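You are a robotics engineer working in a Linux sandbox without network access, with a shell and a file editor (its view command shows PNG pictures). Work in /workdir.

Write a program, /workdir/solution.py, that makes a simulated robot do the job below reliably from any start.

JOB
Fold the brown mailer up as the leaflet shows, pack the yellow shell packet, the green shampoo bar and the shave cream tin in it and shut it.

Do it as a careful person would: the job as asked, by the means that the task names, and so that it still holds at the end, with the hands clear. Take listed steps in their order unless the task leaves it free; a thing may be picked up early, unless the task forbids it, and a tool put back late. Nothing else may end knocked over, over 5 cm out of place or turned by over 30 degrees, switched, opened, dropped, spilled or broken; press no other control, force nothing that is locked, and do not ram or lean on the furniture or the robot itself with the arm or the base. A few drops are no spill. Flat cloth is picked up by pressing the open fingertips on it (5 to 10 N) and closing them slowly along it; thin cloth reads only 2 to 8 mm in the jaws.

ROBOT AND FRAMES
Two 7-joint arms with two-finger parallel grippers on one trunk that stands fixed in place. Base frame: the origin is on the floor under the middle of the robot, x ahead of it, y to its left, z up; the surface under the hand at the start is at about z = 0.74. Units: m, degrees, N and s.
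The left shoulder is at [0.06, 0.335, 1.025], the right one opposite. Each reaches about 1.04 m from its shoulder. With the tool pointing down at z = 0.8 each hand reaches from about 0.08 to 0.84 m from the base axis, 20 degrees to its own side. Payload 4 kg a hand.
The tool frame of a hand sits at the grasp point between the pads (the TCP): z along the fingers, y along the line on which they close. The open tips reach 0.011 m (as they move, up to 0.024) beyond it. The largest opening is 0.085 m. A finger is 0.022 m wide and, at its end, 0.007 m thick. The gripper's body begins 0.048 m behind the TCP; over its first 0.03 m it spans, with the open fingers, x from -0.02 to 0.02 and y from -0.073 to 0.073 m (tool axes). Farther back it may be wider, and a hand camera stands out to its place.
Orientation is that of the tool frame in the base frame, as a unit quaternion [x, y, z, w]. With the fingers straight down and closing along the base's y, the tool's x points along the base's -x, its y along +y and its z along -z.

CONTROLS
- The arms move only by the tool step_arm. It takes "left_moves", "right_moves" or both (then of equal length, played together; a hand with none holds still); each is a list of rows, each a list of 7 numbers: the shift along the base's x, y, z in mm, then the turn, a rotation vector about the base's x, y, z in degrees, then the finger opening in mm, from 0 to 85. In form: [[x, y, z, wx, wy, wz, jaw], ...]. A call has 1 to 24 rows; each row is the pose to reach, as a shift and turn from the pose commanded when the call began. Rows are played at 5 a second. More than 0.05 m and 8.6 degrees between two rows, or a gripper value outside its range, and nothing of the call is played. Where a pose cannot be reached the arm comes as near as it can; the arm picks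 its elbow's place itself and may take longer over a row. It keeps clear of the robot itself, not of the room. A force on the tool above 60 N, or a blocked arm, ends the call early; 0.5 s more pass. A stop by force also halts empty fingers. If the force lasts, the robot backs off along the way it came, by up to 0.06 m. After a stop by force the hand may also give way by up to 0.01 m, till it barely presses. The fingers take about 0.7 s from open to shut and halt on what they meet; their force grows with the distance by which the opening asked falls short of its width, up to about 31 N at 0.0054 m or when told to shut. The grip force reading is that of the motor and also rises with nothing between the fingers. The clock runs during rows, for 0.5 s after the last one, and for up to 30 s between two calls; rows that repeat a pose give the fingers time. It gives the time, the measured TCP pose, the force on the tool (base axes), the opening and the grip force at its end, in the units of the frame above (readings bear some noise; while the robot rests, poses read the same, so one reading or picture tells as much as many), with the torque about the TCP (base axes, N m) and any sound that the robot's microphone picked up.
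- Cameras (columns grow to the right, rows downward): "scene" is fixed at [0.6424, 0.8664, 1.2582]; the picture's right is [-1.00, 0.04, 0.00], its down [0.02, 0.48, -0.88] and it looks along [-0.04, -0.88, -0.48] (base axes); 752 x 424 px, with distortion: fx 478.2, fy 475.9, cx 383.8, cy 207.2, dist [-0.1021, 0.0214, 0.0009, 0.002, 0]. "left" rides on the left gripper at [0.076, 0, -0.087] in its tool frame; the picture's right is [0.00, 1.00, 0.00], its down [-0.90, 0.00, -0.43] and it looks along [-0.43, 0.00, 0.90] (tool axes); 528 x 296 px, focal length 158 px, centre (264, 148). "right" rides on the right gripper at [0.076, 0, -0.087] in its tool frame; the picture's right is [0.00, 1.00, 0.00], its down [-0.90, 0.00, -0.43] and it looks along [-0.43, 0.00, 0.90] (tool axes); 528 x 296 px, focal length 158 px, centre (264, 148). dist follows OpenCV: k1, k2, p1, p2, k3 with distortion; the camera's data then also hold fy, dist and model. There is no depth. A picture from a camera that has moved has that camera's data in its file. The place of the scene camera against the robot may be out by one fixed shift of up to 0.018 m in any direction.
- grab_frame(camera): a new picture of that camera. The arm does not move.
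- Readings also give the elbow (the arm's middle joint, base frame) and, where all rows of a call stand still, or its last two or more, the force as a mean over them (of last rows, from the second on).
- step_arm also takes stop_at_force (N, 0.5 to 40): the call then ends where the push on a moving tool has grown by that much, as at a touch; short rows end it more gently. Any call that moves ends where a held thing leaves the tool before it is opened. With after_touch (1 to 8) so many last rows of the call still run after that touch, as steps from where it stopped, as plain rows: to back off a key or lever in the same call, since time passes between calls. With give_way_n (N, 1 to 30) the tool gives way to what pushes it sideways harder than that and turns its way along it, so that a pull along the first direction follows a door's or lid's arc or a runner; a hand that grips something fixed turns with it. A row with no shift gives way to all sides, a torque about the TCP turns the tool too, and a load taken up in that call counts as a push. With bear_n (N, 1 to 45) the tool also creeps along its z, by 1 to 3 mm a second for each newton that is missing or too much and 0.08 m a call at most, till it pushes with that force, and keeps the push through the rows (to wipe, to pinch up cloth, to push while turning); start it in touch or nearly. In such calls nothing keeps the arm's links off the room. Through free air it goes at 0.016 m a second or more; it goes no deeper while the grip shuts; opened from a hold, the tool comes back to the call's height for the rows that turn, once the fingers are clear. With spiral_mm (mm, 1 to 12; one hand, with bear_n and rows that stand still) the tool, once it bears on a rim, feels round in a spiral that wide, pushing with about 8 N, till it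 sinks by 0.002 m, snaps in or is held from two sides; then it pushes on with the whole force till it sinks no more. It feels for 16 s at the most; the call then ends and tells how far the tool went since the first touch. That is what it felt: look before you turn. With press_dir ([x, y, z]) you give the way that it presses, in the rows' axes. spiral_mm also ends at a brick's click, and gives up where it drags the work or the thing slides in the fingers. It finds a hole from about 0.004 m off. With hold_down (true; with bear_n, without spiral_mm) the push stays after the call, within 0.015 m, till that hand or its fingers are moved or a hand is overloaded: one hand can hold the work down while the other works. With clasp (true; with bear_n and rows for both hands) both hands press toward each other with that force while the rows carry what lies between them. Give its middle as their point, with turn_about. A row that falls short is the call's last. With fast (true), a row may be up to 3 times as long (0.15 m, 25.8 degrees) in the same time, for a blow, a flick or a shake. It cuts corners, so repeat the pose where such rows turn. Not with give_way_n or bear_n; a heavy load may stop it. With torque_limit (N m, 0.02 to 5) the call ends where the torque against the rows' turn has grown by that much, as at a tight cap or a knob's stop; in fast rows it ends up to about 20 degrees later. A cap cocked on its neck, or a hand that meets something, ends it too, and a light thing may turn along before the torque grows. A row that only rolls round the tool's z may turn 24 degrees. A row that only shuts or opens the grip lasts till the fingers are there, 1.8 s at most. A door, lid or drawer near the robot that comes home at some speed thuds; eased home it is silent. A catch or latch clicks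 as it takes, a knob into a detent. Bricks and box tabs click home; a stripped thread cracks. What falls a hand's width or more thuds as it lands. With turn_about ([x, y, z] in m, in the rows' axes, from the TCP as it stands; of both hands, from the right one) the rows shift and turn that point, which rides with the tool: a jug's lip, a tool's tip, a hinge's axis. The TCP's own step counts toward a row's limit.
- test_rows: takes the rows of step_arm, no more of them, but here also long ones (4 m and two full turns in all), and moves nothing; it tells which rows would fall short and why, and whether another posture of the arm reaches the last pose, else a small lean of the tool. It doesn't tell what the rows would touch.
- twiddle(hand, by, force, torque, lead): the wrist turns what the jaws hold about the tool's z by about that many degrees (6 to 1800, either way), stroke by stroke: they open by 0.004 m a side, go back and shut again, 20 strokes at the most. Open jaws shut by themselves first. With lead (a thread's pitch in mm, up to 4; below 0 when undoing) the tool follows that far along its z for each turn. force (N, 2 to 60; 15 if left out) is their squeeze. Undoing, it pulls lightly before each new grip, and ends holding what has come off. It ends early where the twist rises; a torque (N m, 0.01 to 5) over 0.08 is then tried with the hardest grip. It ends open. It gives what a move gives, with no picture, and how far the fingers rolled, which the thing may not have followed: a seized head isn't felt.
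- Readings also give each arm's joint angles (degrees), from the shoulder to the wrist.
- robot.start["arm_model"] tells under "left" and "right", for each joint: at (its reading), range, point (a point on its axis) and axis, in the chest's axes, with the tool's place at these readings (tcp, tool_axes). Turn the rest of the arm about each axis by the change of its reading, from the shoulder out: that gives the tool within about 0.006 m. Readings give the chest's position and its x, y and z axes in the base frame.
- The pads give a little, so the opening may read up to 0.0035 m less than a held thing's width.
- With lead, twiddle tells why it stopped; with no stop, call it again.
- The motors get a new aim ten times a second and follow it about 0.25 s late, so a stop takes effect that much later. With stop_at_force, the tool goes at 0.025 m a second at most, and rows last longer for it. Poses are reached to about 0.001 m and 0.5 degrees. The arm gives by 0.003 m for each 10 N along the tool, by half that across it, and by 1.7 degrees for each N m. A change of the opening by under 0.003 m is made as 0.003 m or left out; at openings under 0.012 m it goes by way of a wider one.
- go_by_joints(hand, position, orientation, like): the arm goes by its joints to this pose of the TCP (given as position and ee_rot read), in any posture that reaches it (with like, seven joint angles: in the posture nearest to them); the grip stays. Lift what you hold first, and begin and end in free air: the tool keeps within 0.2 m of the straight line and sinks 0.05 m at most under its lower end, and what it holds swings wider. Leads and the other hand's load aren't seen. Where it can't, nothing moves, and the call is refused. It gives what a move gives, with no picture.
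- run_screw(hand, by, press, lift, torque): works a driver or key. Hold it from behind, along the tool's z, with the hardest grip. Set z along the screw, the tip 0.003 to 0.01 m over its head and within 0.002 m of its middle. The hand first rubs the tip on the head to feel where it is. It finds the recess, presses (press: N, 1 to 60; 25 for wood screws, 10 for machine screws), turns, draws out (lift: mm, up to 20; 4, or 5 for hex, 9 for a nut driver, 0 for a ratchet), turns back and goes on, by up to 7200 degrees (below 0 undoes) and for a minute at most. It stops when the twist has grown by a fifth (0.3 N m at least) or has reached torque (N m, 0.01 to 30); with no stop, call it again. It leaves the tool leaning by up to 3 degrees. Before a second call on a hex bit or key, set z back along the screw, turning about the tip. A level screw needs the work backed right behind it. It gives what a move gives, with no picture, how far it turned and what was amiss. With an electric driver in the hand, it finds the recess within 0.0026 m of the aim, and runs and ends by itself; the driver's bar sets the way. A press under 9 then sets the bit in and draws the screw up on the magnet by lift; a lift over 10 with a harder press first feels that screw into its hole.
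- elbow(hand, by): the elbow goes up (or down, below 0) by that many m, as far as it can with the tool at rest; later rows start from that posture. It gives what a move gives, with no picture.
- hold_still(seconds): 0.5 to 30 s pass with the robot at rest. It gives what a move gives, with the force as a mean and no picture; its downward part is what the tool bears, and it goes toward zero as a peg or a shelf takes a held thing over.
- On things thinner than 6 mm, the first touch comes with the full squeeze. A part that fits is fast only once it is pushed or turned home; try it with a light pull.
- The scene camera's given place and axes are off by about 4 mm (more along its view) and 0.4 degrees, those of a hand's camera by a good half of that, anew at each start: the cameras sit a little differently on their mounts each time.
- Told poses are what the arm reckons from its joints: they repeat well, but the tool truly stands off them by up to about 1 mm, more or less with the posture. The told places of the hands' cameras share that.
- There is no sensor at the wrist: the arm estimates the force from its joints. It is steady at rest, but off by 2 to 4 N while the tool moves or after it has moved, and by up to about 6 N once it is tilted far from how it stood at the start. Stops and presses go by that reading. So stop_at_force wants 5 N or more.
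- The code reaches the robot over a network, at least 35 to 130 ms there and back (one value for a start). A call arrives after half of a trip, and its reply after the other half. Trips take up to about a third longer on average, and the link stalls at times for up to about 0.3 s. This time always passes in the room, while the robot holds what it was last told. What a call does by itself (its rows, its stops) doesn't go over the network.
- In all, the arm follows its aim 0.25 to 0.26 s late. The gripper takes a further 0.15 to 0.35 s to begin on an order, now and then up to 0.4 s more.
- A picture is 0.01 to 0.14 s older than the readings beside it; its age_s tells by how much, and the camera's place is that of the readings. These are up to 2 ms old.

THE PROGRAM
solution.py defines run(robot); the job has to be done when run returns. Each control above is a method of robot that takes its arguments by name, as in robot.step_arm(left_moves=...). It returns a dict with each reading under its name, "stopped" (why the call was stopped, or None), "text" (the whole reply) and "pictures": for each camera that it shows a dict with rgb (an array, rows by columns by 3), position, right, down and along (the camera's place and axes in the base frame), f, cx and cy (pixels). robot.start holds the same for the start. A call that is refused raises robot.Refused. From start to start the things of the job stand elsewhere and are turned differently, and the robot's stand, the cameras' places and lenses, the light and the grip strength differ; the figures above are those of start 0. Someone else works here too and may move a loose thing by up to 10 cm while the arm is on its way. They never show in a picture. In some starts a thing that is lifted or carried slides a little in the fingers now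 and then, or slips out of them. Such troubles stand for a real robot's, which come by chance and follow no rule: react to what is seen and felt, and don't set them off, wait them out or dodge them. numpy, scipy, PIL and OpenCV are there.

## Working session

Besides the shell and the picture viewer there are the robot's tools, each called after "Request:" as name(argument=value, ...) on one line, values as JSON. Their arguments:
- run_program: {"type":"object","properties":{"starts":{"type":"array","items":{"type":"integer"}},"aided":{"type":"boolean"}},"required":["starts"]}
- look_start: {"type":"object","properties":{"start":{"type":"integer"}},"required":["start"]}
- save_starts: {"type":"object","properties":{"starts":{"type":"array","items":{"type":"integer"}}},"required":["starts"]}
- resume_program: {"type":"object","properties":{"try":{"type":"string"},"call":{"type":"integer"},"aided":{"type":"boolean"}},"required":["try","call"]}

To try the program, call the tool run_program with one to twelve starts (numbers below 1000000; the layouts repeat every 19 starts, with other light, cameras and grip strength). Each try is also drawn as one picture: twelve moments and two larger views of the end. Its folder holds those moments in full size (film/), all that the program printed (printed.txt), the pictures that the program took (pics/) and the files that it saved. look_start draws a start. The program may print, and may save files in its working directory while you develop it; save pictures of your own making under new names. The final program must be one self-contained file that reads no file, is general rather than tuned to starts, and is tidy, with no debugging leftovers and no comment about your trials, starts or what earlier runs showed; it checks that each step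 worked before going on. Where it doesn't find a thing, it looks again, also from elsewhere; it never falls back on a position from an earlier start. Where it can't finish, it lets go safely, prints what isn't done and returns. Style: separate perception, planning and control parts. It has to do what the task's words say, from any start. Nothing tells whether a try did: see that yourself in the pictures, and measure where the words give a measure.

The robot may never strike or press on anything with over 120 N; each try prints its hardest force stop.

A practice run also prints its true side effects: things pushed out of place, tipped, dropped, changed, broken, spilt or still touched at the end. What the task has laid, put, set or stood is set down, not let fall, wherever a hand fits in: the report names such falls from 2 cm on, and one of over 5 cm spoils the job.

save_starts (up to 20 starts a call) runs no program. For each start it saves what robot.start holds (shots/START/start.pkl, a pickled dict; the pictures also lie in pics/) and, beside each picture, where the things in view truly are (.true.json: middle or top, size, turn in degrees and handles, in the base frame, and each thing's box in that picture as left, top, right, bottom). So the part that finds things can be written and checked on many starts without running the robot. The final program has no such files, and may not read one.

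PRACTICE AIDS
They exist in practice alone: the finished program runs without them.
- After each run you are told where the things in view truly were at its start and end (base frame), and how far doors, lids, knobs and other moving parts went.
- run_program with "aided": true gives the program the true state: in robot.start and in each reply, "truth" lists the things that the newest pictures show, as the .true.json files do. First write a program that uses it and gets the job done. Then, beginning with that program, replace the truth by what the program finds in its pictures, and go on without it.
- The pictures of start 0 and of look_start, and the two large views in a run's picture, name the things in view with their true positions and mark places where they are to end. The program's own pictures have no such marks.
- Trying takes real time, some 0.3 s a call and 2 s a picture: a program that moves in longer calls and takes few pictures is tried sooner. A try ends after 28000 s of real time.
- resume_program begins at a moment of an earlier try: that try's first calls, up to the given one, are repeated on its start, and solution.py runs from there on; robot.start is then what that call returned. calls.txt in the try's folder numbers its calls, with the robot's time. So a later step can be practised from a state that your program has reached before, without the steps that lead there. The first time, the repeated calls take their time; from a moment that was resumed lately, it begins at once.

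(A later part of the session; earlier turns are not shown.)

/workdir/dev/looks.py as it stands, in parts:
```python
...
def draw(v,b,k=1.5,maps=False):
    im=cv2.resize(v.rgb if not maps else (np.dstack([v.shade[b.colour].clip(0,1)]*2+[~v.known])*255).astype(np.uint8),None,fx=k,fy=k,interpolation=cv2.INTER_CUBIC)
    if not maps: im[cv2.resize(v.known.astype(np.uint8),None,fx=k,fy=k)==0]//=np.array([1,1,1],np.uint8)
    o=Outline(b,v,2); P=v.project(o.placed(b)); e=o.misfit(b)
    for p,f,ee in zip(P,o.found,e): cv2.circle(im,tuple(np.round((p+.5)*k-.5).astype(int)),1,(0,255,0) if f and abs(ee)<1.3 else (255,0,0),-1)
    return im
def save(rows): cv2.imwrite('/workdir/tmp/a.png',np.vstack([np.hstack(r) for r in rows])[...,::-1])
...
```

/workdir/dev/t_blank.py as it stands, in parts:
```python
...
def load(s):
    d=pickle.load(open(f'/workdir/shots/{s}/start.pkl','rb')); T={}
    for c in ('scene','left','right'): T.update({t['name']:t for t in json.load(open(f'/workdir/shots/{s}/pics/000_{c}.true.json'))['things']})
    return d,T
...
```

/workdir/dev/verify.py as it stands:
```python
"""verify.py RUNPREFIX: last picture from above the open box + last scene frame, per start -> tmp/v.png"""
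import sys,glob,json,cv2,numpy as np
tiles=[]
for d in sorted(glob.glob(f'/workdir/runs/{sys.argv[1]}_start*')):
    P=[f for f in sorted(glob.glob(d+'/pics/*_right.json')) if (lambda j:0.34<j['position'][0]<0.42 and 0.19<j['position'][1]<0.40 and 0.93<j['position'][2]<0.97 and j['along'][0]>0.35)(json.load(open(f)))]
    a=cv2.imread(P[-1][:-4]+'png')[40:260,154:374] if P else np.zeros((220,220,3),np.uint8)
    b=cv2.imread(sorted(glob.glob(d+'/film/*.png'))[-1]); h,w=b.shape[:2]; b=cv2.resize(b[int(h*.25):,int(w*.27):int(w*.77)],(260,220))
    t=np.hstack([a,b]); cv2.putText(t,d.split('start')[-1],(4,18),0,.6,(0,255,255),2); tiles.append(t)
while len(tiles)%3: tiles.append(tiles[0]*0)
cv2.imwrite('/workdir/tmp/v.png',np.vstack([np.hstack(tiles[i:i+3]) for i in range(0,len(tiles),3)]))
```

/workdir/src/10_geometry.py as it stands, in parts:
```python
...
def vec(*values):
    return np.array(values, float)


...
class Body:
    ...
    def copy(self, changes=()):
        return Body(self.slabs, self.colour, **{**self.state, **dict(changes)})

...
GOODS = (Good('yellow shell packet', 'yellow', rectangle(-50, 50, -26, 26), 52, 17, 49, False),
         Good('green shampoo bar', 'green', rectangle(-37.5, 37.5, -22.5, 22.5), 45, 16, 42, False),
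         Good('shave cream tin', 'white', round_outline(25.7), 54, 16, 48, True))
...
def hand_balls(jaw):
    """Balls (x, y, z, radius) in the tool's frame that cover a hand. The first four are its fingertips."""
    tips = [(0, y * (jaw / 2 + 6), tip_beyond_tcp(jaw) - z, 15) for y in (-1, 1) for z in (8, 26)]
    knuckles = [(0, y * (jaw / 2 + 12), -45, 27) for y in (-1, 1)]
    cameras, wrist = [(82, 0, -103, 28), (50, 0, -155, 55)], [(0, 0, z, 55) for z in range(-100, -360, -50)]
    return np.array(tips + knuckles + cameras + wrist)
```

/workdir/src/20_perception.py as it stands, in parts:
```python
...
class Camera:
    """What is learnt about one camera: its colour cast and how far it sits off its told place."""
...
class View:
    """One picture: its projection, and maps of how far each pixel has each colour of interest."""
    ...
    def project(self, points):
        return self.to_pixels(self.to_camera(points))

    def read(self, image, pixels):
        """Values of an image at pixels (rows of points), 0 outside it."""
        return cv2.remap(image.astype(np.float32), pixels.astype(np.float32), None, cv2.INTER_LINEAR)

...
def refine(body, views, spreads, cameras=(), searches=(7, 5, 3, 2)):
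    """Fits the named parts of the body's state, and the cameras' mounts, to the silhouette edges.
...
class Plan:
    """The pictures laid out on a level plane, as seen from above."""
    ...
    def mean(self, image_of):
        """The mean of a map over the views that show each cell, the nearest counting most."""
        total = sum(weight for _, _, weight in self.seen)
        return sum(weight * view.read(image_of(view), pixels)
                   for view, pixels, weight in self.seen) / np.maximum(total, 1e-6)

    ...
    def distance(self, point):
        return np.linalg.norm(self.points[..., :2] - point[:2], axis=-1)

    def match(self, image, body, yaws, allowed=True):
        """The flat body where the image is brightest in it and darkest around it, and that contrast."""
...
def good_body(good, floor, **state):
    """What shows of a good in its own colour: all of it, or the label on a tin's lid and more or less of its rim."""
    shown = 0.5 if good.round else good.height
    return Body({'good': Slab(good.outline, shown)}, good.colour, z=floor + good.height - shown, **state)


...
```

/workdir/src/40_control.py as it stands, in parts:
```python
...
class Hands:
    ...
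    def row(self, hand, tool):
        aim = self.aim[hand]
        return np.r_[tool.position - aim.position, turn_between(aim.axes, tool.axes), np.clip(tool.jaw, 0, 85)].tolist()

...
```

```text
truly, at the end (base frame, m): brown mailer middle [0.47, 0.228, 0.741], turned -96.0 degrees; brown mailer right wall top middle [0.459, 0.133, 0.812], turned to 93.3 degrees (shut 90.0, open 0.0); brown mailer right outer wall middle [0.459, 0.13, 0.777], turned to 89.6 degrees (shut 90.0, open 0.0); brown mailer right lid wing middle [0.462, 0.144, 0.784], turned to 96.9 degrees (shut 90.0, open 0.0); brown mailer right inner wall middle [0.46, 0.137, 0.777], turned to 86.2 degrees (shut 90.0, open 0.0); brown mailer left wall top middle [0.48, 0.322, 0.812], turned to 91.3 degrees (shut 90.0, open 0.0); brown mailer left outer wall middle [0.48, 0.326, 0.777], turned to 89.6 degrees (shut 90.0, open 0.0); brown mailer left lid wing middle [0.48, 0.311, 0.784], turned to 97.2 degrees (shut 90.0, open 0.0); brown mailer lid middle [0.47, 0.228, 0.81], turned to 91.3 degrees (shut 90.0, open 0.0); brown mailer front wall middle [0.41, 0.234, 0.777], turned to 89.3 degrees (shut 90.0, open 0.0); brown mailer tuck flap middle [0.413, 0.234, 0.776], turned to 88.3 degrees (shut 90.0, open 0.0); brown mailer back wall middle [0.528, 0.221, 0.777], turned to 91.0 degrees (shut 90.0, open 0.0); brown goods board middle [0.614, -0.136, 0.744], turned 99.0 degrees; teal t-shirt middle [0.71, 0.793, 0.772], its own corners (two of the hem, then the upper outer ends) [[0.715, 0.714, 0.741], [0.707, 0.786, 0.741], [0.809, 0.843, 0.741], [0.634, 0.738, 0.741]], the middle of its top edge [0.733, 0.877, 0.745], 20% lying open
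truly, parts that move: brown mailer back wall turns from 90 (shut) to 0 (open) degrees: -0 at the start, -0 to 162 on the way, 91 at the end; brown mailer right back ear turns from 90 (shut) to 0 (open) degrees: 0 at the start, -76.8 to 146 on the way, 89.5 at the end; brown mailer lid turns from 90 (shut) to 0 (open) degrees: -0 at the start, -13.9 to 91.4 on the way, 91.3 at the end; brown mailer right lid wing turns from 90 (shut) to 0 (open) degrees: 0 at the start, -1.4 to 164.4 on the way, 96.9 at the end; brown mailer left back ear turns from 90 (shut) to 0 (open) degrees: 0 at the start, -76.8 to 150.6 on the way, 89.5 at the end; brown mailer right outer wall turns from 90 (shut) to 0 (open) degrees: -0 at the start, -0 to 90.4 on the way, 89.6 at the end; brown mailer left lid wing turns from 90 (shut) to 0 (open) degrees: 0 at the start, -12.5 to 166.6 on the way, 97.2 at the end; brown mailer right wall top turns from 90 (shut) to 0 (open) degrees: 0 at the start, -0.3 to 98.7 on the way, 93.3 at the end
The mailer is folded, packed and shut.

start 918273: the program ran to its end; ended at 844 s after 481 calls; force stops 0; side effects: none; picture: runs/052_start918273/film.png
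truly, at the start (base frame, m): brown mailer middle [0.435, 0.073, 0.741], turned -133.0 degrees; yellow shell packet middle [0.391, -0.268, 0.756], turned 56.0 degrees; brown mailer inside top [0.438, 0.07, 0.743], turned -133.0 degrees; green shampoo bar middle [0.458, -0.313, 0.756], turned 56.0 degrees; shave cream tin middle [0.524, -0.358, 0.756], turned 56.0 degrees; brown goods board middle [0.458, -0.313, 0.744], turned 56.0 degrees; brown mailer right outer wall middle [0.344, -0.025, 0.741], turned to -0.0 degrees (shut 90.0, open 0.0); brown mailer right wall top middle [0.317, -0.053, 0.741], turned to 0.0 degrees (shut 90.0, open 0.0); brown mailer right front ear middle [0.284, 0.048, 0.741], turned to -0.0 degrees (shut 90.0, open 0.0); brown mailer right back ear middle [0.42, -0.079, 0.741], turned to 0.0 degrees (shut 90.0, open 0.0); brown mailer front wall middle [0.366, 0.137, 0.741], turned to 0.0 degrees (shut 90.0, open 0.0); brown mailer back wall middle [0.504, 0.009, 0.741], turned to -0.0 degrees (shut 90.0, open 0.0); brown mailer right inner wall middle [0.291, -0.081, 0.741], turned to 0.0 degrees (shut 90.0, open 0.0); brown mailer right lid wing middle [0.495, -0.138, 0.741], turned to 0.0 degrees (shut 90.0, open 0.0); brown mailer lid middle [0.572, -0.055, 0.741], turned to -0.0 degrees (shut 90.0, open 0.0); brown mailer left outer wall middle [0.526, 0.171, 0.741], turned to -0.0 degrees (shut 90.0, open 0.0)
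truly, at the end (base frame, m): brown mailer middle [0.475, 0.225, 0.741], turned -92.0 degrees; brown mailer right wall top middle [0.473, 0.13, 0.812], turned to 93.0 degrees (shut 90.0, open 0.0); brown mailer right outer wall middle [0.473, 0.127, 0.777], turned to 89.6 degrees (shut 90.0, open 0.0); brown mailer right lid wing middle [0.475, 0.141, 0.784], turned to 96.4 degrees (shut 90.0, open 0.0); brown mailer right inner wall middle [0.473, 0.134, 0.777], turned to 86.4 degrees (shut 90.0, open 0.0); brown mailer left wall top middle [0.478, 0.32, 0.813], turned to 90.1 degrees (shut 90.0, open 0.0); brown mailer left outer wall middle [0.478, 0.324, 0.777], turned to 89.6 degrees (shut 90.0, open 0.0); brown mailer left lid wing middle [0.479, 0.309, 0.784], turned to 97.0 degrees (shut 90.0, open 0.0); brown mailer lid middle [0.476, 0.225, 0.81], turned to 91.2 degrees (shut 90.0, open 0.0); brown mailer front wall middle [0.416, 0.227, 0.777], turned to 89.3 degrees (shut 90.0, open 0.0); brown mailer tuck flap middle [0.419, 0.227, 0.776], turned to 88.4 degrees (shut 90.0, open 0.0); brown mailer back wall middle [0.534, 0.224, 0.777], turned to 91.1 degrees (shut 90.0, open 0.0); teal t-shirt middle [0.61, 0.643, 0.772], its own corners (two of the hem, then the upper outer ends) [[0.615, 0.564, 0.741], [0.607, 0.636, 0.741], [0.709, 0.693, 0.741], [0.534, 0.588, 0.741]], the middle of its top edge [0.633, 0.727, 0.745], 20% lying open; brown goods board middle [0.458, -0.313, 0.744], turned 56.0 degrees
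truly, parts that move: brown mailer right outer wall turns from 90 (shut) to 0 (open) degrees: -0 at the start, -0.1 to 90.4 on the way, 89.6 at the end; brown mailer right wall top turns from 90 (shut) to 0 (open) degrees: 0 at the start, -0.3 to 99.4 on the way, 93 at the end; brown mailer right front ear turns from 90 (shut) to 0 (open) degrees: -0 at the start, -78.8 to 145.2 on the way, 89.5 at the end; brown mailer right back ear turns from 90 (shut) to 0 (open) degrees: 0 at the start, -78.1 to 145.9 on the way, 89.5 at the end; brown mailer front wall turns from 90 (shut) to 0 (open) degrees: 0 at the start, 0 to 163.2 on the way, 89.3 at the end; brown mailer back wall turns from 90 (shut) to 0 (open) degrees: -0 at the start, -0 to 162.4 on the way, 91.1 at the end; brown mailer right inner wall turns from 90 (shut) to 0 (open) degrees: 0 at the start, 0 to 108.9 on the way, 86.4 at the end; brown mailer right lid wing turns from 90 (shut) to 0 (open) degrees: 0 at the start, -1.5 to 166.1 on the way, 96.4 at the end
The mailer is folded, packed and shut.
```

```bash
cd /workdir; python3 dev/verify.py 052; python3 - <<'E'
import glob,json,cv2,numpy as np
d='/workdir/runs/052_start77123'
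P=[f for f in sorted(glob.glob(d+'/pics/*_right.json')) if json.load(open(f))['position'][1]<-0.05]
for f in P[:8]: print(f[-14:],json.load(open(f))['position'])
I=[cv2.imread(f[:-4]+'png') for f in P[:6]]
cv2.imwrite('/workdir/tmp/a.png',np.vstack([np.hstack(I[:3]),np.hstack(I[3:])]))
E
```

```text
000_right.json [0.3626, -0.3212, 1.1547]
007_right.json [0.5466, -0.1691, 1.0377]
010_right.json [0.6866, -0.1417, 0.9717]
115_right.json [0.4478, -0.077, 0.8785]
143_right.json [0.4516, -0.0822, 0.8107]
148_right.json [0.4515, -0.0822, 0.8107]
348_right.json [0.5237, -0.2919, 1.0076]
350_right.json [0.5952, -0.341, 1.008]
```

View /workdir/tmp/a.png

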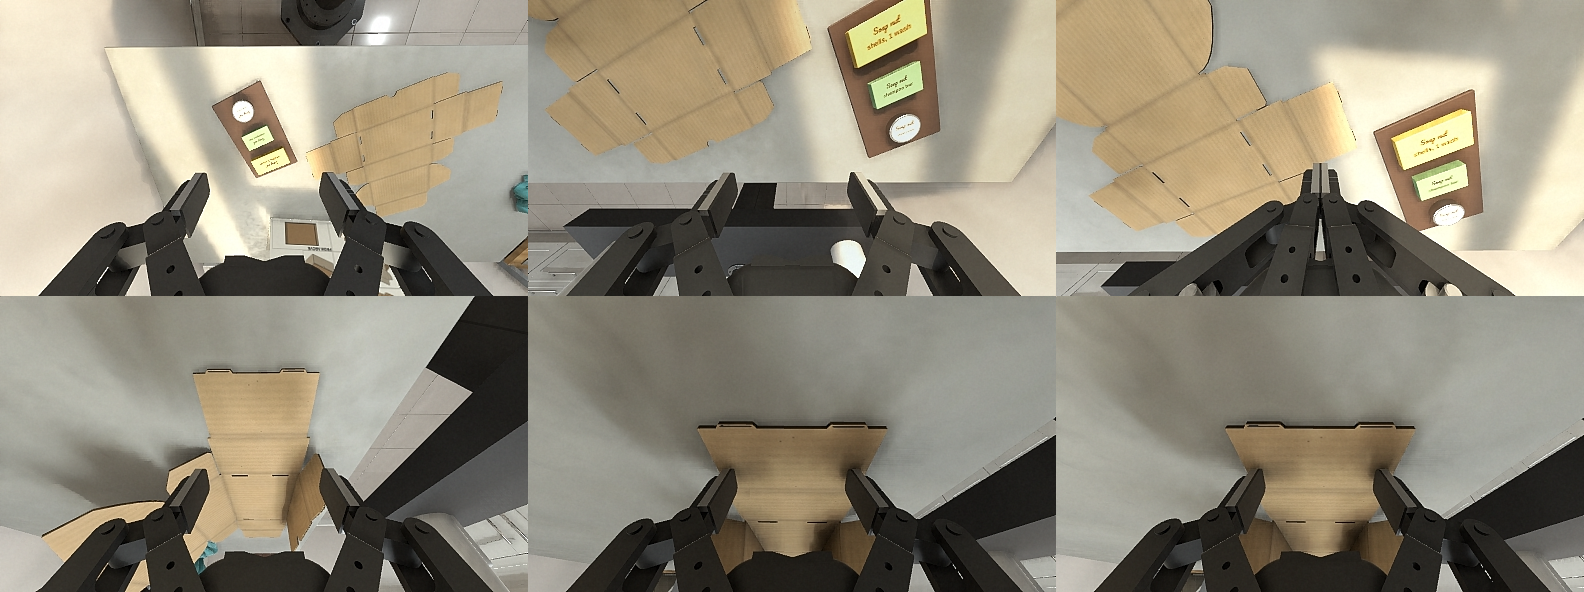

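View /workdir/tmp/v.png

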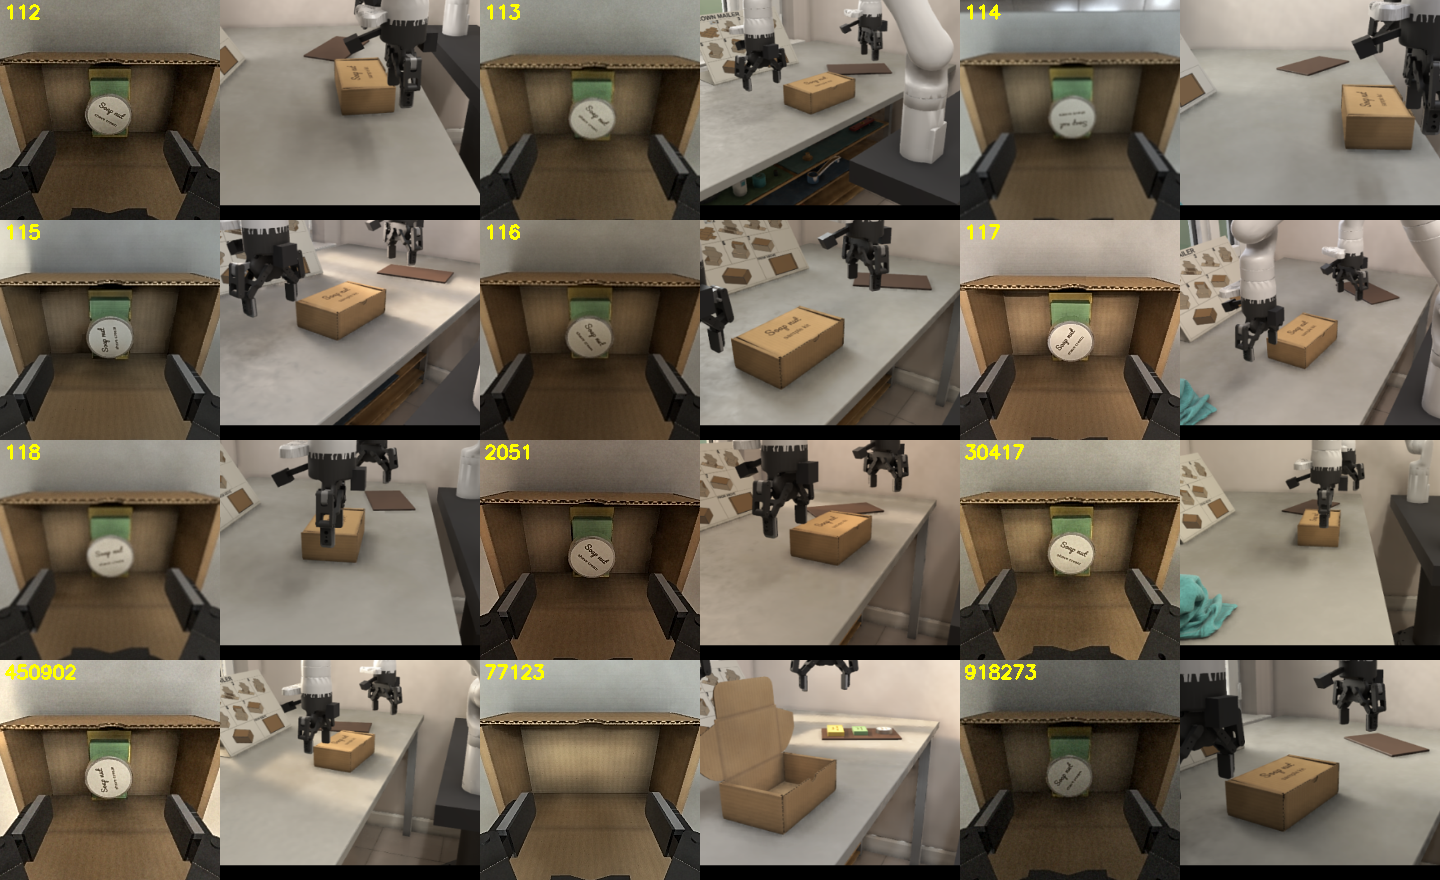

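```bash
cd /workdir; cat > dev/pics.py <<'E'
"""views from saved pics of a run (own open fingers as blockers)"""
import sys,json
_a=sys.argv; sys.argv=['x']
exec(open('/workdir/dev/looks.py').read().split("if __name__")[0]); sys.argv=_a
def pic(f):
    j=json.load(open(f[:-3]+'json')); j['rgb']=cv2.imread(f)[...,::-1].copy(); return j
def cam(d,hand='right'): return Camera(pic(f'{d}/pics/000_{hand}.png'))
def view(f,c,jaw=85):
    p=pic(f); A=np.column_stack([p[k] for k in('right','down','along')]); T=np.array([[0,1,0],[-.9,0,-.43],[-.43,0,.9]]).T
    R=Rotation.from_matrix(A@np.linalg.inv(T)).as_matrix(); o=1000*np.array(p['position'])-R@vec(76,0,-87)
    v=View(p,c,[(o+R@b[:3],b[3]) for b in hand_balls(jaw)[:4]]); v.rgb=p['rgb']; return v
E
cat > tmp/t12.py <<'E'
exec(open('/workdir/dev/pics.py').read())
d='/workdir/runs/052_start77123'; c=cam(d); print(c.gain*100)
T={'yellow':(595,-305),'green':(523,-339),'white':(451,-374)}
rows=[]
for n in (348,350):
    v=view(f'{d}/pics/{n}_right.png',c); V=[v]; row=[v.rgb]
    for g in GOODS:
        floor=748; plan=Plan(V,floor+g.height); image=plan.mean(lambda v:v.shade[g.colour])
        k,b=plan.match(image,good_body(g,floor),range(-90,90,6),plan.distance(vec(523,-339))<230)
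        b.state['level']=min(1.2*image[plan.distance(b.origin)<18].mean(),1)
        f=refine(b,V,{'x':10,'y':10,'size':.04,'yaw':10},searches=(5,3,2))
        u,w=v.project(vec(*T[g.colour],765)).round().astype(int); px=np.median(v.rgb[w-8:w+9,u-8:u+9].reshape(-1,3),0)
        q=px*c.gain+6
        print(n,g.colour,round(k,2),b.origin,round(b.state['level'],2),round(f.agreement,2),f.count,px,np.log(q[:2]/q[1:])*100)
        if g.colour!='white': row.append(draw(v,f.body,1,True))
    rows.append(row)
save(rows)
E
python3 tmp/t12.py
```

```text
[ 95.5 100.  110. ]
348 yellow 0.17 [ 592. -305.  748.] 0.36 0.72 43 [225. 230. 162.] [-6.6 24.7]
348 green 0.62 [ 523. -338.  748.] 0.76 1.0 72 [209. 232. 173.] [-14.6  19.2]
348 white 0.48 [ 454.  -371.   763.5] 0.69 0.95 76 [227. 234. 229.] [-7.4 -7.2]
350 yellow 0.11 [ 595. -305.  748.] 0.23 0.68 41 [245. 251. 185.] [-6.9 20.4]
350 green 0.58 [ 526. -338.  748.] 0.7 0.86 49 [231. 253. 194.] [-13.4  16.6]
350 white 0.5 [ 454.  -374.   763.5] 0.76 0.93 74 [249. 255. 250.] [-6.8 -7.4]
```

View /workdir/tmp/a.png

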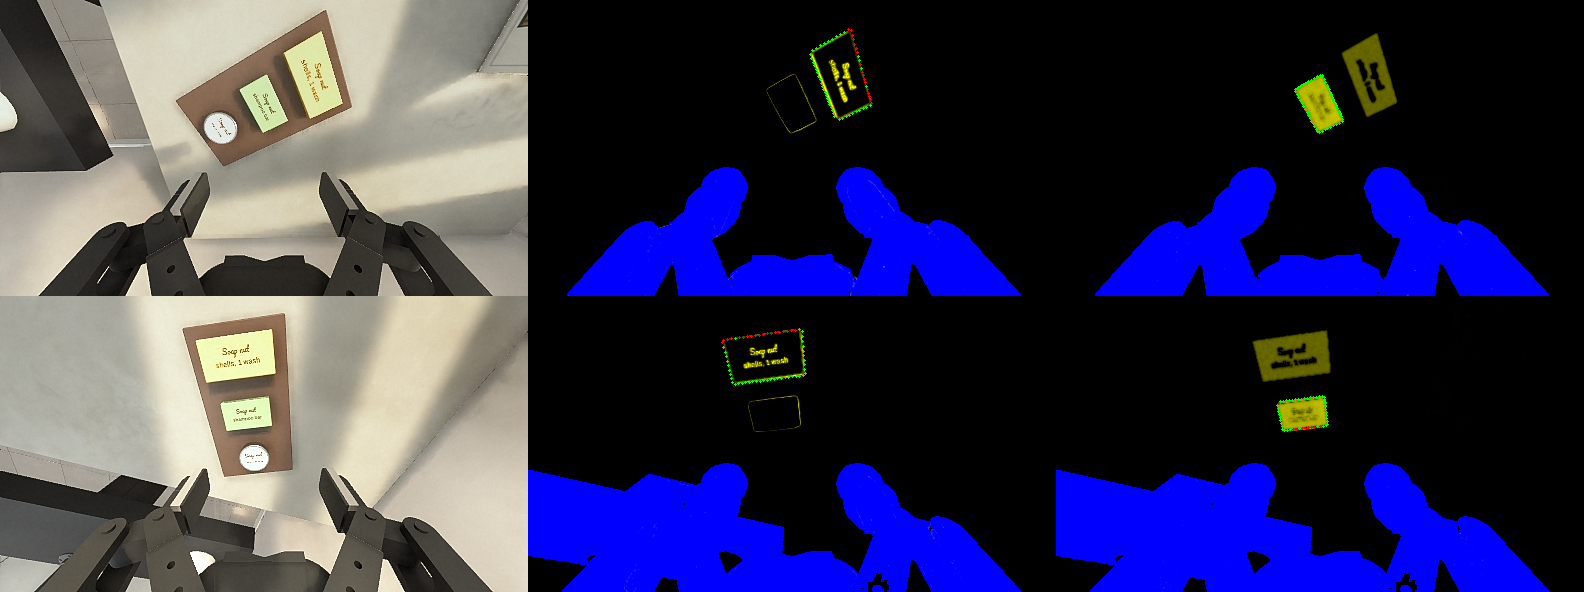

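```bash
cd /workdir; ls shots | tr '\n' ' '; ls shots/0 shots/0/pics; head -c 900 shots/0/pics/000_right.true.json
```

```text
0 1 10 11 12 13 14 15 16 17 18 2 3 4 5 6 7 8 9 shots/0:
pics
start.pkl

shots/0/pics:
000_left.json
000_left.png
000_left.true.json
000_right.json
000_right.png
000_right.true.json
000_scene.json
000_scene.png
000_scene.true.json
{"time_s": 0.0, "things": [{"name": "brown mailer", "centre": [0.491, 0.156, 0.741], "size": [0.196, 0.118, 0.003], "yaw": -88.0, "tilt": 0, "foot_top_z": [0.74, 0.743], "box": [438, 47, 528, 115]}, {"name": "yellow shell packet", "centre": [0.552, -0.39, 0.756], "size": [0.1, 0.052, 0.017], "yaw": 145.0, "tilt": 0, "foot_top_z": [0.748, 0.765], "box": [200, 87, 247, 143]}, {"name": "brown mailer inside", "top": [0.495, 0.156, 0.743], "size": [0.152, 0.091], "yaw": -88.0}, {"name": "green shampoo bar", "centre": [0.599, -0.325, 0.756], "size": [0.075, 0.045, 0.016], "yaw": 145.0, "tilt": 0, "foot_top_z": [0.748, 0.764], "box": [238, 117, 274, 156]}, {"name": "shave cream tin", "centre": [0.645, -0.26, 0.756], "size": [0.054, 0.054, 0.016], "yaw": 145.0, "tilt": 0, "foot_top_z": [0.748, 0.764], "box": [273, 144, 297, 168]}, {"name": "brown goods board", "centre": [0.599, -0.325, 0.744], "
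```

Request:
save_starts(starts=[1000,1001,1002,1003,1004,1005,1006,1007,1008,1009,1010,1011,1012,1013,1014,1015,1016,1017,1018,77123])

```text
shots/1000: start.pkl, pics/000_scene.true.json, pics/000_right.true.json, pics/000_left.true.json
shots/1001: start.pkl, pics/000_scene.true.json, pics/000_right.true.json, pics/000_left.true.json
shots/1002: start.pkl, pics/000_scene.true.json, pics/000_right.true.json, pics/000_left.true.json
shots/1003: start.pkl, pics/000_scene.true.json, pics/000_right.true.json, pics/000_left.true.json
shots/1004: start.pkl, pics/000_scene.true.json, pics/000_right.true.json, pics/000_left.true.json
shots/1005: start.pkl, pics/000_scene.true.json, pics/000_right.true.json, pics/000_left.true.json
shots/1006: start.pkl, pics/000_scene.true.json, pics/000_right.true.json, pics/000_left.true.json
shots/1007: start.pkl, pics/000_scene.true.json, pics/000_right.true.json, pics/000_left.true.json
shots/1008: start.pkl, pics/000_scene.true.json, pics/000_right.true.json, pics/000_left.true.json
shots/1009: start.pkl, pics/000_scene.true.json, pics/000_right.true.json, pics/000_left.true.json
shots/1010: start.pkl, pics/000_scene.true.json, pics/000_right.true.json, pics/000_left.true.json
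shots/1011: start.pkl, pics/000_scene.true.json, pics/000_right.true.json, pics/000_left.true.json
shots/1012: start.pkl, pics/000_scene.true.json, pics/000_right.true.json, pics/000_left.true.json
shots/1013: start.pkl, pics/000_scene.true.json, pics/000_right.true.json, pics/000_left.true.json
shots/1014: start.pkl, pics/000_scene.true.json, pics/000_right.true.json, pics/000_left.true.json
shots/1015: start.pkl, pics/000_scene.true.json, pics/000_right.true.json, pics/000_left.true.json
shots/1016: start.pkl, pics/000_scene.true.json, pics/000_right.true.json, pics/000_left.true.json
shots/1017: start.pkl, pics/000_scene.true.json, pics/000_right.true.json, pics/000_left.true.json
shots/1018: start.pkl, pics/000_scene.true.json, pics/000_right.true.json, pics/000_left.true.json
shots/77123: start.pkl, pics/000_scene.true.json, pics/000_right.true.json, pics/000_left.true.json
```

Request:
save_starts(starts=[1019,1020,1021,1022,1023,1024,1025,1026,1027,1028,1029,1030,1031,1032,1033,1034,1035,1036,1037,1038])

```text
shots/1019: start.pkl, pics/000_scene.true.json, pics/000_right.true.json, pics/000_left.true.json
shots/1020: start.pkl, pics/000_scene.true.json, pics/000_right.true.json, pics/000_left.true.json
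shots/1021: start.pkl, pics/000_scene.true.json, pics/000_right.true.json, pics/000_left.true.json
shots/1022: start.pkl, pics/000_scene.true.json, pics/000_right.true.json, pics/000_left.true.json
shots/1023: start.pkl, pics/000_scene.true.json, pics/000_right.true.json, pics/000_left.true.json
shots/1024: start.pkl, pics/000_scene.true.json, pics/000_right.true.json, pics/000_left.true.json
shots/1025: start.pkl, pics/000_scene.true.json, pics/000_right.true.json, pics/000_left.true.json
shots/1026: start.pkl, pics/000_scene.true.json, pics/000_right.true.json, pics/000_left.true.json
shots/1027: start.pkl, pics/000_scene.true.json, pics/000_right.true.json, pics/000_left.true.json
shots/1028: start.pkl, pics/000_scene.true.json, pics/000_right.true.json, pics/000_left.true.json
shots/1029: start.pkl, pics/000_scene.true.json, pics/000_right.true.json, pics/000_left.true.json
shots/1030: start.pkl, pics/000_scene.true.json, pics/000_right.true.json, pics/000_left.true.json
shots/1031: start.pkl, pics/000_scene.true.json, pics/000_right.true.json, pics/000_left.true.json
shots/1032: start.pkl, pics/000_scene.true.json, pics/000_right.true.json, pics/000_left.true.json
shots/1033: start.pkl, pics/000_scene.true.json, pics/000_right.true.json, pics/000_left.true.json
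shots/1034: start.pkl, pics/000_scene.true.json, pics/000_right.true.json, pics/000_left.true.json
shots/1035: start.pkl, pics/000_scene.true.json, pics/000_right.true.json, pics/000_left.true.json
shots/1036: start.pkl, pics/000_scene.true.json, pics/000_right.true.json, pics/000_left.true.json
shots/1037: start.pkl, pics/000_scene.true.json, pics/000_right.true.json, pics/000_left.true.json
shots/1038: start.pkl, pics/000_scene.true.json, pics/000_right.true.json, pics/000_left.true.json
```

Request:
save_starts(starts=[1039,1040,1041,1042,1043,1044,1045,1046,1047,1048,1049,1050,1051,1052,1053,1054,1055,1056,1057,1058])

```text
shots/1039: start.pkl, pics/000_scene.true.json, pics/000_right.true.json, pics/000_left.true.json
shots/1040: start.pkl, pics/000_scene.true.json, pics/000_right.true.json, pics/000_left.true.json
shots/1041: start.pkl, pics/000_scene.true.json, pics/000_right.true.json, pics/000_left.true.json
shots/1042: start.pkl, pics/000_scene.true.json, pics/000_right.true.json, pics/000_left.true.json
shots/1043: start.pkl, pics/000_scene.true.json, pics/000_right.true.json, pics/000_left.true.json
shots/1044: start.pkl, pics/000_scene.true.json, pics/000_right.true.json, pics/000_left.true.json
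shots/1045: start.pkl, pics/000_scene.true.json, pics/000_right.true.json, pics/000_left.true.json
shots/1046: start.pkl, pics/000_scene.true.json, pics/000_right.true.json, pics/000_left.true.json
shots/1047: start.pkl, pics/000_scene.true.json, pics/000_right.true.json, pics/000_left.true.json
shots/1048: start.pkl, pics/000_scene.true.json, pics/000_right.true.json, pics/000_left.true.json
shots/1049: start.pkl, pics/000_scene.true.json, pics/000_right.true.json, pics/000_left.true.json
shots/1050: start.pkl, pics/000_scene.true.json, pics/000_right.true.json, pics/000_left.true.json
shots/1051: start.pkl, pics/000_scene.true.json, pics/000_right.true.json, pics/000_left.true.json
shots/1052: start.pkl, pics/000_scene.true.json, pics/000_right.true.json, pics/000_left.true.json
shots/1053: start.pkl, pics/000_scene.true.json, pics/000_right.true.json, pics/000_left.true.json
shots/1054: start.pkl, pics/000_scene.true.json, pics/000_right.true.json, pics/000_left.true.json
shots/1055: start.pkl, pics/000_scene.true.json, pics/000_right.true.json, pics/000_left.true.json
shots/1056: start.pkl, pics/000_scene.true.json, pics/000_right.true.json, pics/000_left.true.json
shots/1057: start.pkl, pics/000_scene.true.json, pics/000_right.true.json, pics/000_left.true.json
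shots/1058: start.pkl, pics/000_scene.true.json, pics/000_right.true.json, pics/000_left.true.json
```

Request:
save_starts(starts=[1059,1060,1061,1062,1063,1064,1065,1066,1067,1068,1069,1070,1071,1072,1073,1074,1075,1076,1077,1078])

```text
shots/1059: start.pkl, pics/000_scene.true.json, pics/000_right.true.json, pics/000_left.true.json
shots/1060: start.pkl, pics/000_scene.true.json, pics/000_right.true.json, pics/000_left.true.json
shots/1061: start.pkl, pics/000_scene.true.json, pics/000_right.true.json, pics/000_left.true.json
shots/1062: start.pkl, pics/000_scene.true.json, pics/000_right.true.json, pics/000_left.true.json
shots/1063: start.pkl, pics/000_scene.true.json, pics/000_right.true.json, pics/000_left.true.json
shots/1064: start.pkl, pics/000_scene.true.json, pics/000_right.true.json, pics/000_left.true.json
shots/1065: start.pkl, pics/000_scene.true.json, pics/000_right.true.json, pics/000_left.true.json
shots/1066: start.pkl, pics/000_scene.true.json, pics/000_right.true.json, pics/000_left.true.json
shots/1067: start.pkl, pics/000_scene.true.json, pics/000_right.true.json, pics/000_left.true.json
shots/1068: start.pkl, pics/000_scene.true.json, pics/000_right.true.json, pics/000_left.true.json
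shots/1069: start.pkl, pics/000_scene.true.json, pics/000_right.true.json, pics/000_left.true.json
shots/1070: start.pkl, pics/000_scene.true.json, pics/000_right.true.json, pics/000_left.true.json
shots/1071: start.pkl, pics/000_scene.true.json, pics/000_right.true.json, pics/000_left.true.json
shots/1072: start.pkl, pics/000_scene.true.json, pics/000_right.true.json, pics/000_left.true.json
shots/1073: start.pkl, pics/000_scene.true.json, pics/000_right.true.json, pics/000_left.true.json
shots/1074: start.pkl, pics/000_scene.true.json, pics/000_right.true.json, pics/000_left.true.json
shots/1075: start.pkl, pics/000_scene.true.json, pics/000_right.true.json, pics/000_left.true.json
shots/1076: start.pkl, pics/000_scene.true.json, pics/000_right.true.json, pics/000_left.true.json
shots/1077: start.pkl, pics/000_scene.true.json, pics/000_right.true.json, pics/000_left.true.json
shots/1078: start.pkl, pics/000_scene.true.json, pics/000_right.true.json, pics/000_left.true.json
```

Request:
save_starts(starts=[1079,1080,1081,1082,1083,1084,1085,1086,1087,1088,1089,1090,1091,1092,1093,1094,1095,1096,1097,1098])

```text
shots/1079: start.pkl, pics/000_scene.true.json, pics/000_right.true.json, pics/000_left.true.json
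shots/1080: start.pkl, pics/000_scene.true.json, pics/000_right.true.json, pics/000_left.true.json
shots/1081: start.pkl, pics/000_scene.true.json, pics/000_right.true.json, pics/000_left.true.json
shots/1082: start.pkl, pics/000_scene.true.json, pics/000_right.true.json, pics/000_left.true.json
shots/1083: start.pkl, pics/000_scene.true.json, pics/000_right.true.json, pics/000_left.true.json
shots/1084: start.pkl, pics/000_scene.true.json, pics/000_right.true.json, pics/000_left.true.json
shots/1085: start.pkl, pics/000_scene.true.json, pics/000_right.true.json, pics/000_left.true.json
shots/1086: start.pkl, pics/000_scene.true.json, pics/000_right.true.json, pics/000_left.true.json
shots/1087: start.pkl, pics/000_scene.true.json, pics/000_right.true.json, pics/000_left.true.json
shots/1088: start.pkl, pics/000_scene.true.json, pics/000_right.true.json, pics/000_left.true.json
shots/1089: start.pkl, pics/000_scene.true.json, pics/000_right.true.json, pics/000_left.true.json
shots/1090: start.pkl, pics/000_scene.true.json, pics/000_right.true.json, pics/000_left.true.json
shots/1091: start.pkl, pics/000_scene.true.json, pics/000_right.true.json, pics/000_left.true.json
shots/1092: start.pkl, pics/000_scene.true.json, pics/000_right.true.json, pics/000_left.true.json
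shots/1093: start.pkl, pics/000_scene.true.json, pics/000_right.true.json, pics/000_left.true.json
shots/1094: start.pkl, pics/000_scene.true.json, pics/000_right.true.json, pics/000_left.true.json
shots/1095: start.pkl, pics/000_scene.true.json, pics/000_right.true.json, pics/000_left.true.json
shots/1096: start.pkl, pics/000_scene.true.json, pics/000_right.true.json, pics/000_left.true.json
shots/1097: start.pkl, pics/000_scene.true.json, pics/000_right.true.json, pics/000_left.true.json
shots/1098: start.pkl, pics/000_scene.true.json, pics/000_right.true.json, pics/000_left.true.json
```

Request:
save_starts(starts=[1099,1100,1101,1102,1103,1104,1105,1106,1107,1108,1109,1110,1111,1112,1113,1114,1115,1116,1117,1118])

```text
shots/1099: start.pkl, pics/000_scene.true.json, pics/000_right.true.json, pics/000_left.true.json
shots/1100: start.pkl, pics/000_scene.true.json, pics/000_right.true.json, pics/000_left.true.json
shots/1101: start.pkl, pics/000_scene.true.json, pics/000_right.true.json, pics/000_left.true.json
shots/1102: start.pkl, pics/000_scene.true.json, pics/000_right.true.json, pics/000_left.true.json
shots/1103: start.pkl, pics/000_scene.true.json, pics/000_right.true.json, pics/000_left.true.json
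shots/1104: start.pkl, pics/000_scene.true.json, pics/000_right.true.json, pics/000_left.true.json
shots/1105: start.pkl, pics/000_scene.true.json, pics/000_right.true.json, pics/000_left.true.json
shots/1106: start.pkl, pics/000_scene.true.json, pics/000_right.true.json, pics/000_left.true.json
shots/1107: start.pkl, pics/000_scene.true.json, pics/000_right.true.json, pics/000_left.true.json
shots/1108: start.pkl, pics/000_scene.true.json, pics/000_right.true.json, pics/000_left.true.json
shots/1109: start.pkl, pics/000_scene.true.json, pics/000_right.true.json, pics/000_left.true.json
shots/1110: start.pkl, pics/000_scene.true.json, pics/000_right.true.json, pics/000_left.true.json
shots/1111: start.pkl, pics/000_scene.true.json, pics/000_right.true.json, pics/000_left.true.json
shots/1112: start.pkl, pics/000_scene.true.json, pics/000_right.true.json, pics/000_left.true.json
shots/1113: start.pkl, pics/000_scene.true.json, pics/000_right.true.json, pics/000_left.true.json
shots/1114: start.pkl, pics/000_scene.true.json, pics/000_right.true.json, pics/000_left.true.json
shots/1115: start.pkl, pics/000_scene.true.json, pics/000_right.true.json, pics/000_left.true.json
shots/1116: start.pkl, pics/000_scene.true.json, pics/000_right.true.json, pics/000_left.true.json
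shots/1117: start.pkl, pics/000_scene.true.json, pics/000_right.true.json, pics/000_left.true.json
shots/1118: start.pkl, pics/000_scene.true.json, pics/000_right.true.json, pics/000_left.true.json
```

Request:
save_starts(starts=[1119,1120,1121,1122,1123,1124,1125,1126,1127,1128,1129,1130,1131,1132,1133,1134,1135,1136,1137,1138])

```text
shots/1119: start.pkl, pics/000_scene.true.json, pics/000_right.true.json, pics/000_left.true.json
shots/1120: start.pkl, pics/000_scene.true.json, pics/000_right.true.json, pics/000_left.true.json
shots/1121: start.pkl, pics/000_scene.true.json, pics/000_right.true.json, pics/000_left.true.json
shots/1122: start.pkl, pics/000_scene.true.json, pics/000_right.true.json, pics/000_left.true.json
shots/1123: start.pkl, pics/000_scene.true.json, pics/000_right.true.json, pics/000_left.true.json
shots/1124: start.pkl, pics/000_scene.true.json, pics/000_right.true.json, pics/000_left.true.json
shots/1125: start.pkl, pics/000_scene.true.json, pics/000_right.true.json, pics/000_left.true.json
shots/1126: start.pkl, pics/000_scene.true.json, pics/000_right.true.json, pics/000_left.true.json
shots/1127: start.pkl, pics/000_scene.true.json, pics/000_right.true.json, pics/000_left.true.json
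shots/1128: start.pkl, pics/000_scene.true.json, pics/000_right.true.json, pics/000_left.true.json
shots/1129: start.pkl, pics/000_scene.true.json, pics/000_right.true.json, pics/000_left.true.json
shots/1130: start.pkl, pics/000_scene.true.json, pics/000_right.true.json, pics/000_left.true.json
shots/1131: start.pkl, pics/000_scene.true.json, pics/000_right.true.json, pics/000_left.true.json
shots/1132: start.pkl, pics/000_scene.true.json, pics/000_right.true.json, pics/000_left.true.json
shots/1133: start.pkl, pics/000_scene.true.json, pics/000_right.true.json, pics/000_left.true.json
shots/1134: start.pkl, pics/000_scene.true.json, pics/000_right.true.json, pics/000_left.true.json
shots/1135: start.pkl, pics/000_scene.true.json, pics/000_right.true.json, pics/000_left.true.json
shots/1136: start.pkl, pics/000_scene.true.json, pics/000_right.true.json, pics/000_left.true.json
shots/1137: start.pkl, pics/000_scene.true.json, pics/000_right.true.json, pics/000_left.true.json
shots/1138: start.pkl, pics/000_scene.true.json, pics/000_right.true.json, pics/000_left.true.json
```

Request:
save_starts(starts=[1139,1140,1141,1142,1143,1144,1145,1146,1147,1148,1149,1150,1151,1152,1153,1154,1155,1156,1157,1158])

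```text
shots/1139: start.pkl, pics/000_scene.true.json, pics/000_right.true.json, pics/000_left.true.json
shots/1140: start.pkl, pics/000_scene.true.json, pics/000_right.true.json, pics/000_left.true.json
shots/1141: start.pkl, pics/000_scene.true.json, pics/000_right.true.json, pics/000_left.true.json
shots/1142: start.pkl, pics/000_scene.true.json, pics/000_right.true.json, pics/000_left.true.json
shots/1143: start.pkl, pics/000_scene.true.json, pics/000_right.true.json, pics/000_left.true.json
shots/1144: start.pkl, pics/000_scene.true.json, pics/000_right.true.json, pics/000_left.true.json
shots/1145: start.pkl, pics/000_scene.true.json, pics/000_right.true.json, pics/000_left.true.json
shots/1146: start.pkl, pics/000_scene.true.json, pics/000_right.true.json, pics/000_left.true.json
shots/1147: start.pkl, pics/000_scene.true.json, pics/000_right.true.json, pics/000_left.true.json
shots/1148: start.pkl, pics/000_scene.true.json, pics/000_right.true.json, pics/000_left.true.json
shots/1149: start.pkl, pics/000_scene.true.json, pics/000_right.true.json, pics/000_left.true.json
shots/1150: start.pkl, pics/000_scene.true.json, pics/000_right.true.json, pics/000_left.true.json
shots/1151: start.pkl, pics/000_scene.true.json, pics/000_right.true.json, pics/000_left.true.json
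shots/1152: start.pkl, pics/000_scene.true.json, pics/000_right.true.json, pics/000_left.true.json
shots/1153: start.pkl, pics/000_scene.true.json, pics/000_right.true.json, pics/000_left.true.json
shots/1154: start.pkl, pics/000_scene.true.json, pics/000_right.true.json, pics/000_left.true.json
shots/1155: start.pkl, pics/000_scene.true.json, pics/000_right.true.json, pics/000_left.true.json
shots/1156: start.pkl, pics/000_scene.true.json, pics/000_right.true.json, pics/000_left.true.json
shots/1157: start.pkl, pics/000_scene.true.json, pics/000_right.true.json, pics/000_left.true.json
shots/1158: start.pkl, pics/000_scene.true.json, pics/000_right.true.json, pics/000_left.true.json
```

Request:
save_starts(starts=[1159,1160,1161,1162,1163,1164,1165,1166,1167,1168,1169,1170,1171,1172,1173,1174,1175,1176,1177,1178])

```text
shots/1159: start.pkl, pics/000_scene.true.json, pics/000_right.true.json, pics/000_left.true.json
shots/1160: start.pkl, pics/000_scene.true.json, pics/000_right.true.json, pics/000_left.true.json
shots/1161: start.pkl, pics/000_scene.true.json, pics/000_right.true.json, pics/000_left.true.json
shots/1162: start.pkl, pics/000_scene.true.json, pics/000_right.true.json, pics/000_left.true.json
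shots/1163: start.pkl, pics/000_scene.true.json, pics/000_right.true.json, pics/000_left.true.json
shots/1164: start.pkl, pics/000_scene.true.json, pics/000_right.true.json, pics/000_left.true.json
shots/1165: start.pkl, pics/000_scene.true.json, pics/000_right.true.json, pics/000_left.true.json
shots/1166: start.pkl, pics/000_scene.true.json, pics/000_right.true.json, pics/000_left.true.json
shots/1167: start.pkl, pics/000_scene.true.json, pics/000_right.true.json, pics/000_left.true.json
shots/1168: start.pkl, pics/000_scene.true.json, pics/000_right.true.json, pics/000_left.true.json
shots/1169: start.pkl, pics/000_scene.true.json, pics/000_right.true.json, pics/000_left.true.json
shots/1170: start.pkl, pics/000_scene.true.json, pics/000_right.true.json, pics/000_left.true.json
shots/1171: start.pkl, pics/000_scene.true.json, pics/000_right.true.json, pics/000_left.true.json
shots/1172: start.pkl, pics/000_scene.true.json, pics/000_right.true.json, pics/000_left.true.json
shots/1173: start.pkl, pics/000_scene.true.json, pics/000_right.true.json, pics/000_left.true.json
shots/1174: start.pkl, pics/000_scene.true.json, pics/000_right.true.json, pics/000_left.true.json
shots/1175: start.pkl, pics/000_scene.true.json, pics/000_right.true.json, pics/000_left.true.json
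shots/1176: start.pkl, pics/000_scene.true.json, pics/000_right.true.json, pics/000_left.true.json
shots/1177: start.pkl, pics/000_scene.true.json, pics/000_right.true.json, pics/000_left.true.json
shots/1178: start.pkl, pics/000_scene.true.json, pics/000_right.true.json, pics/000_left.true.json
```

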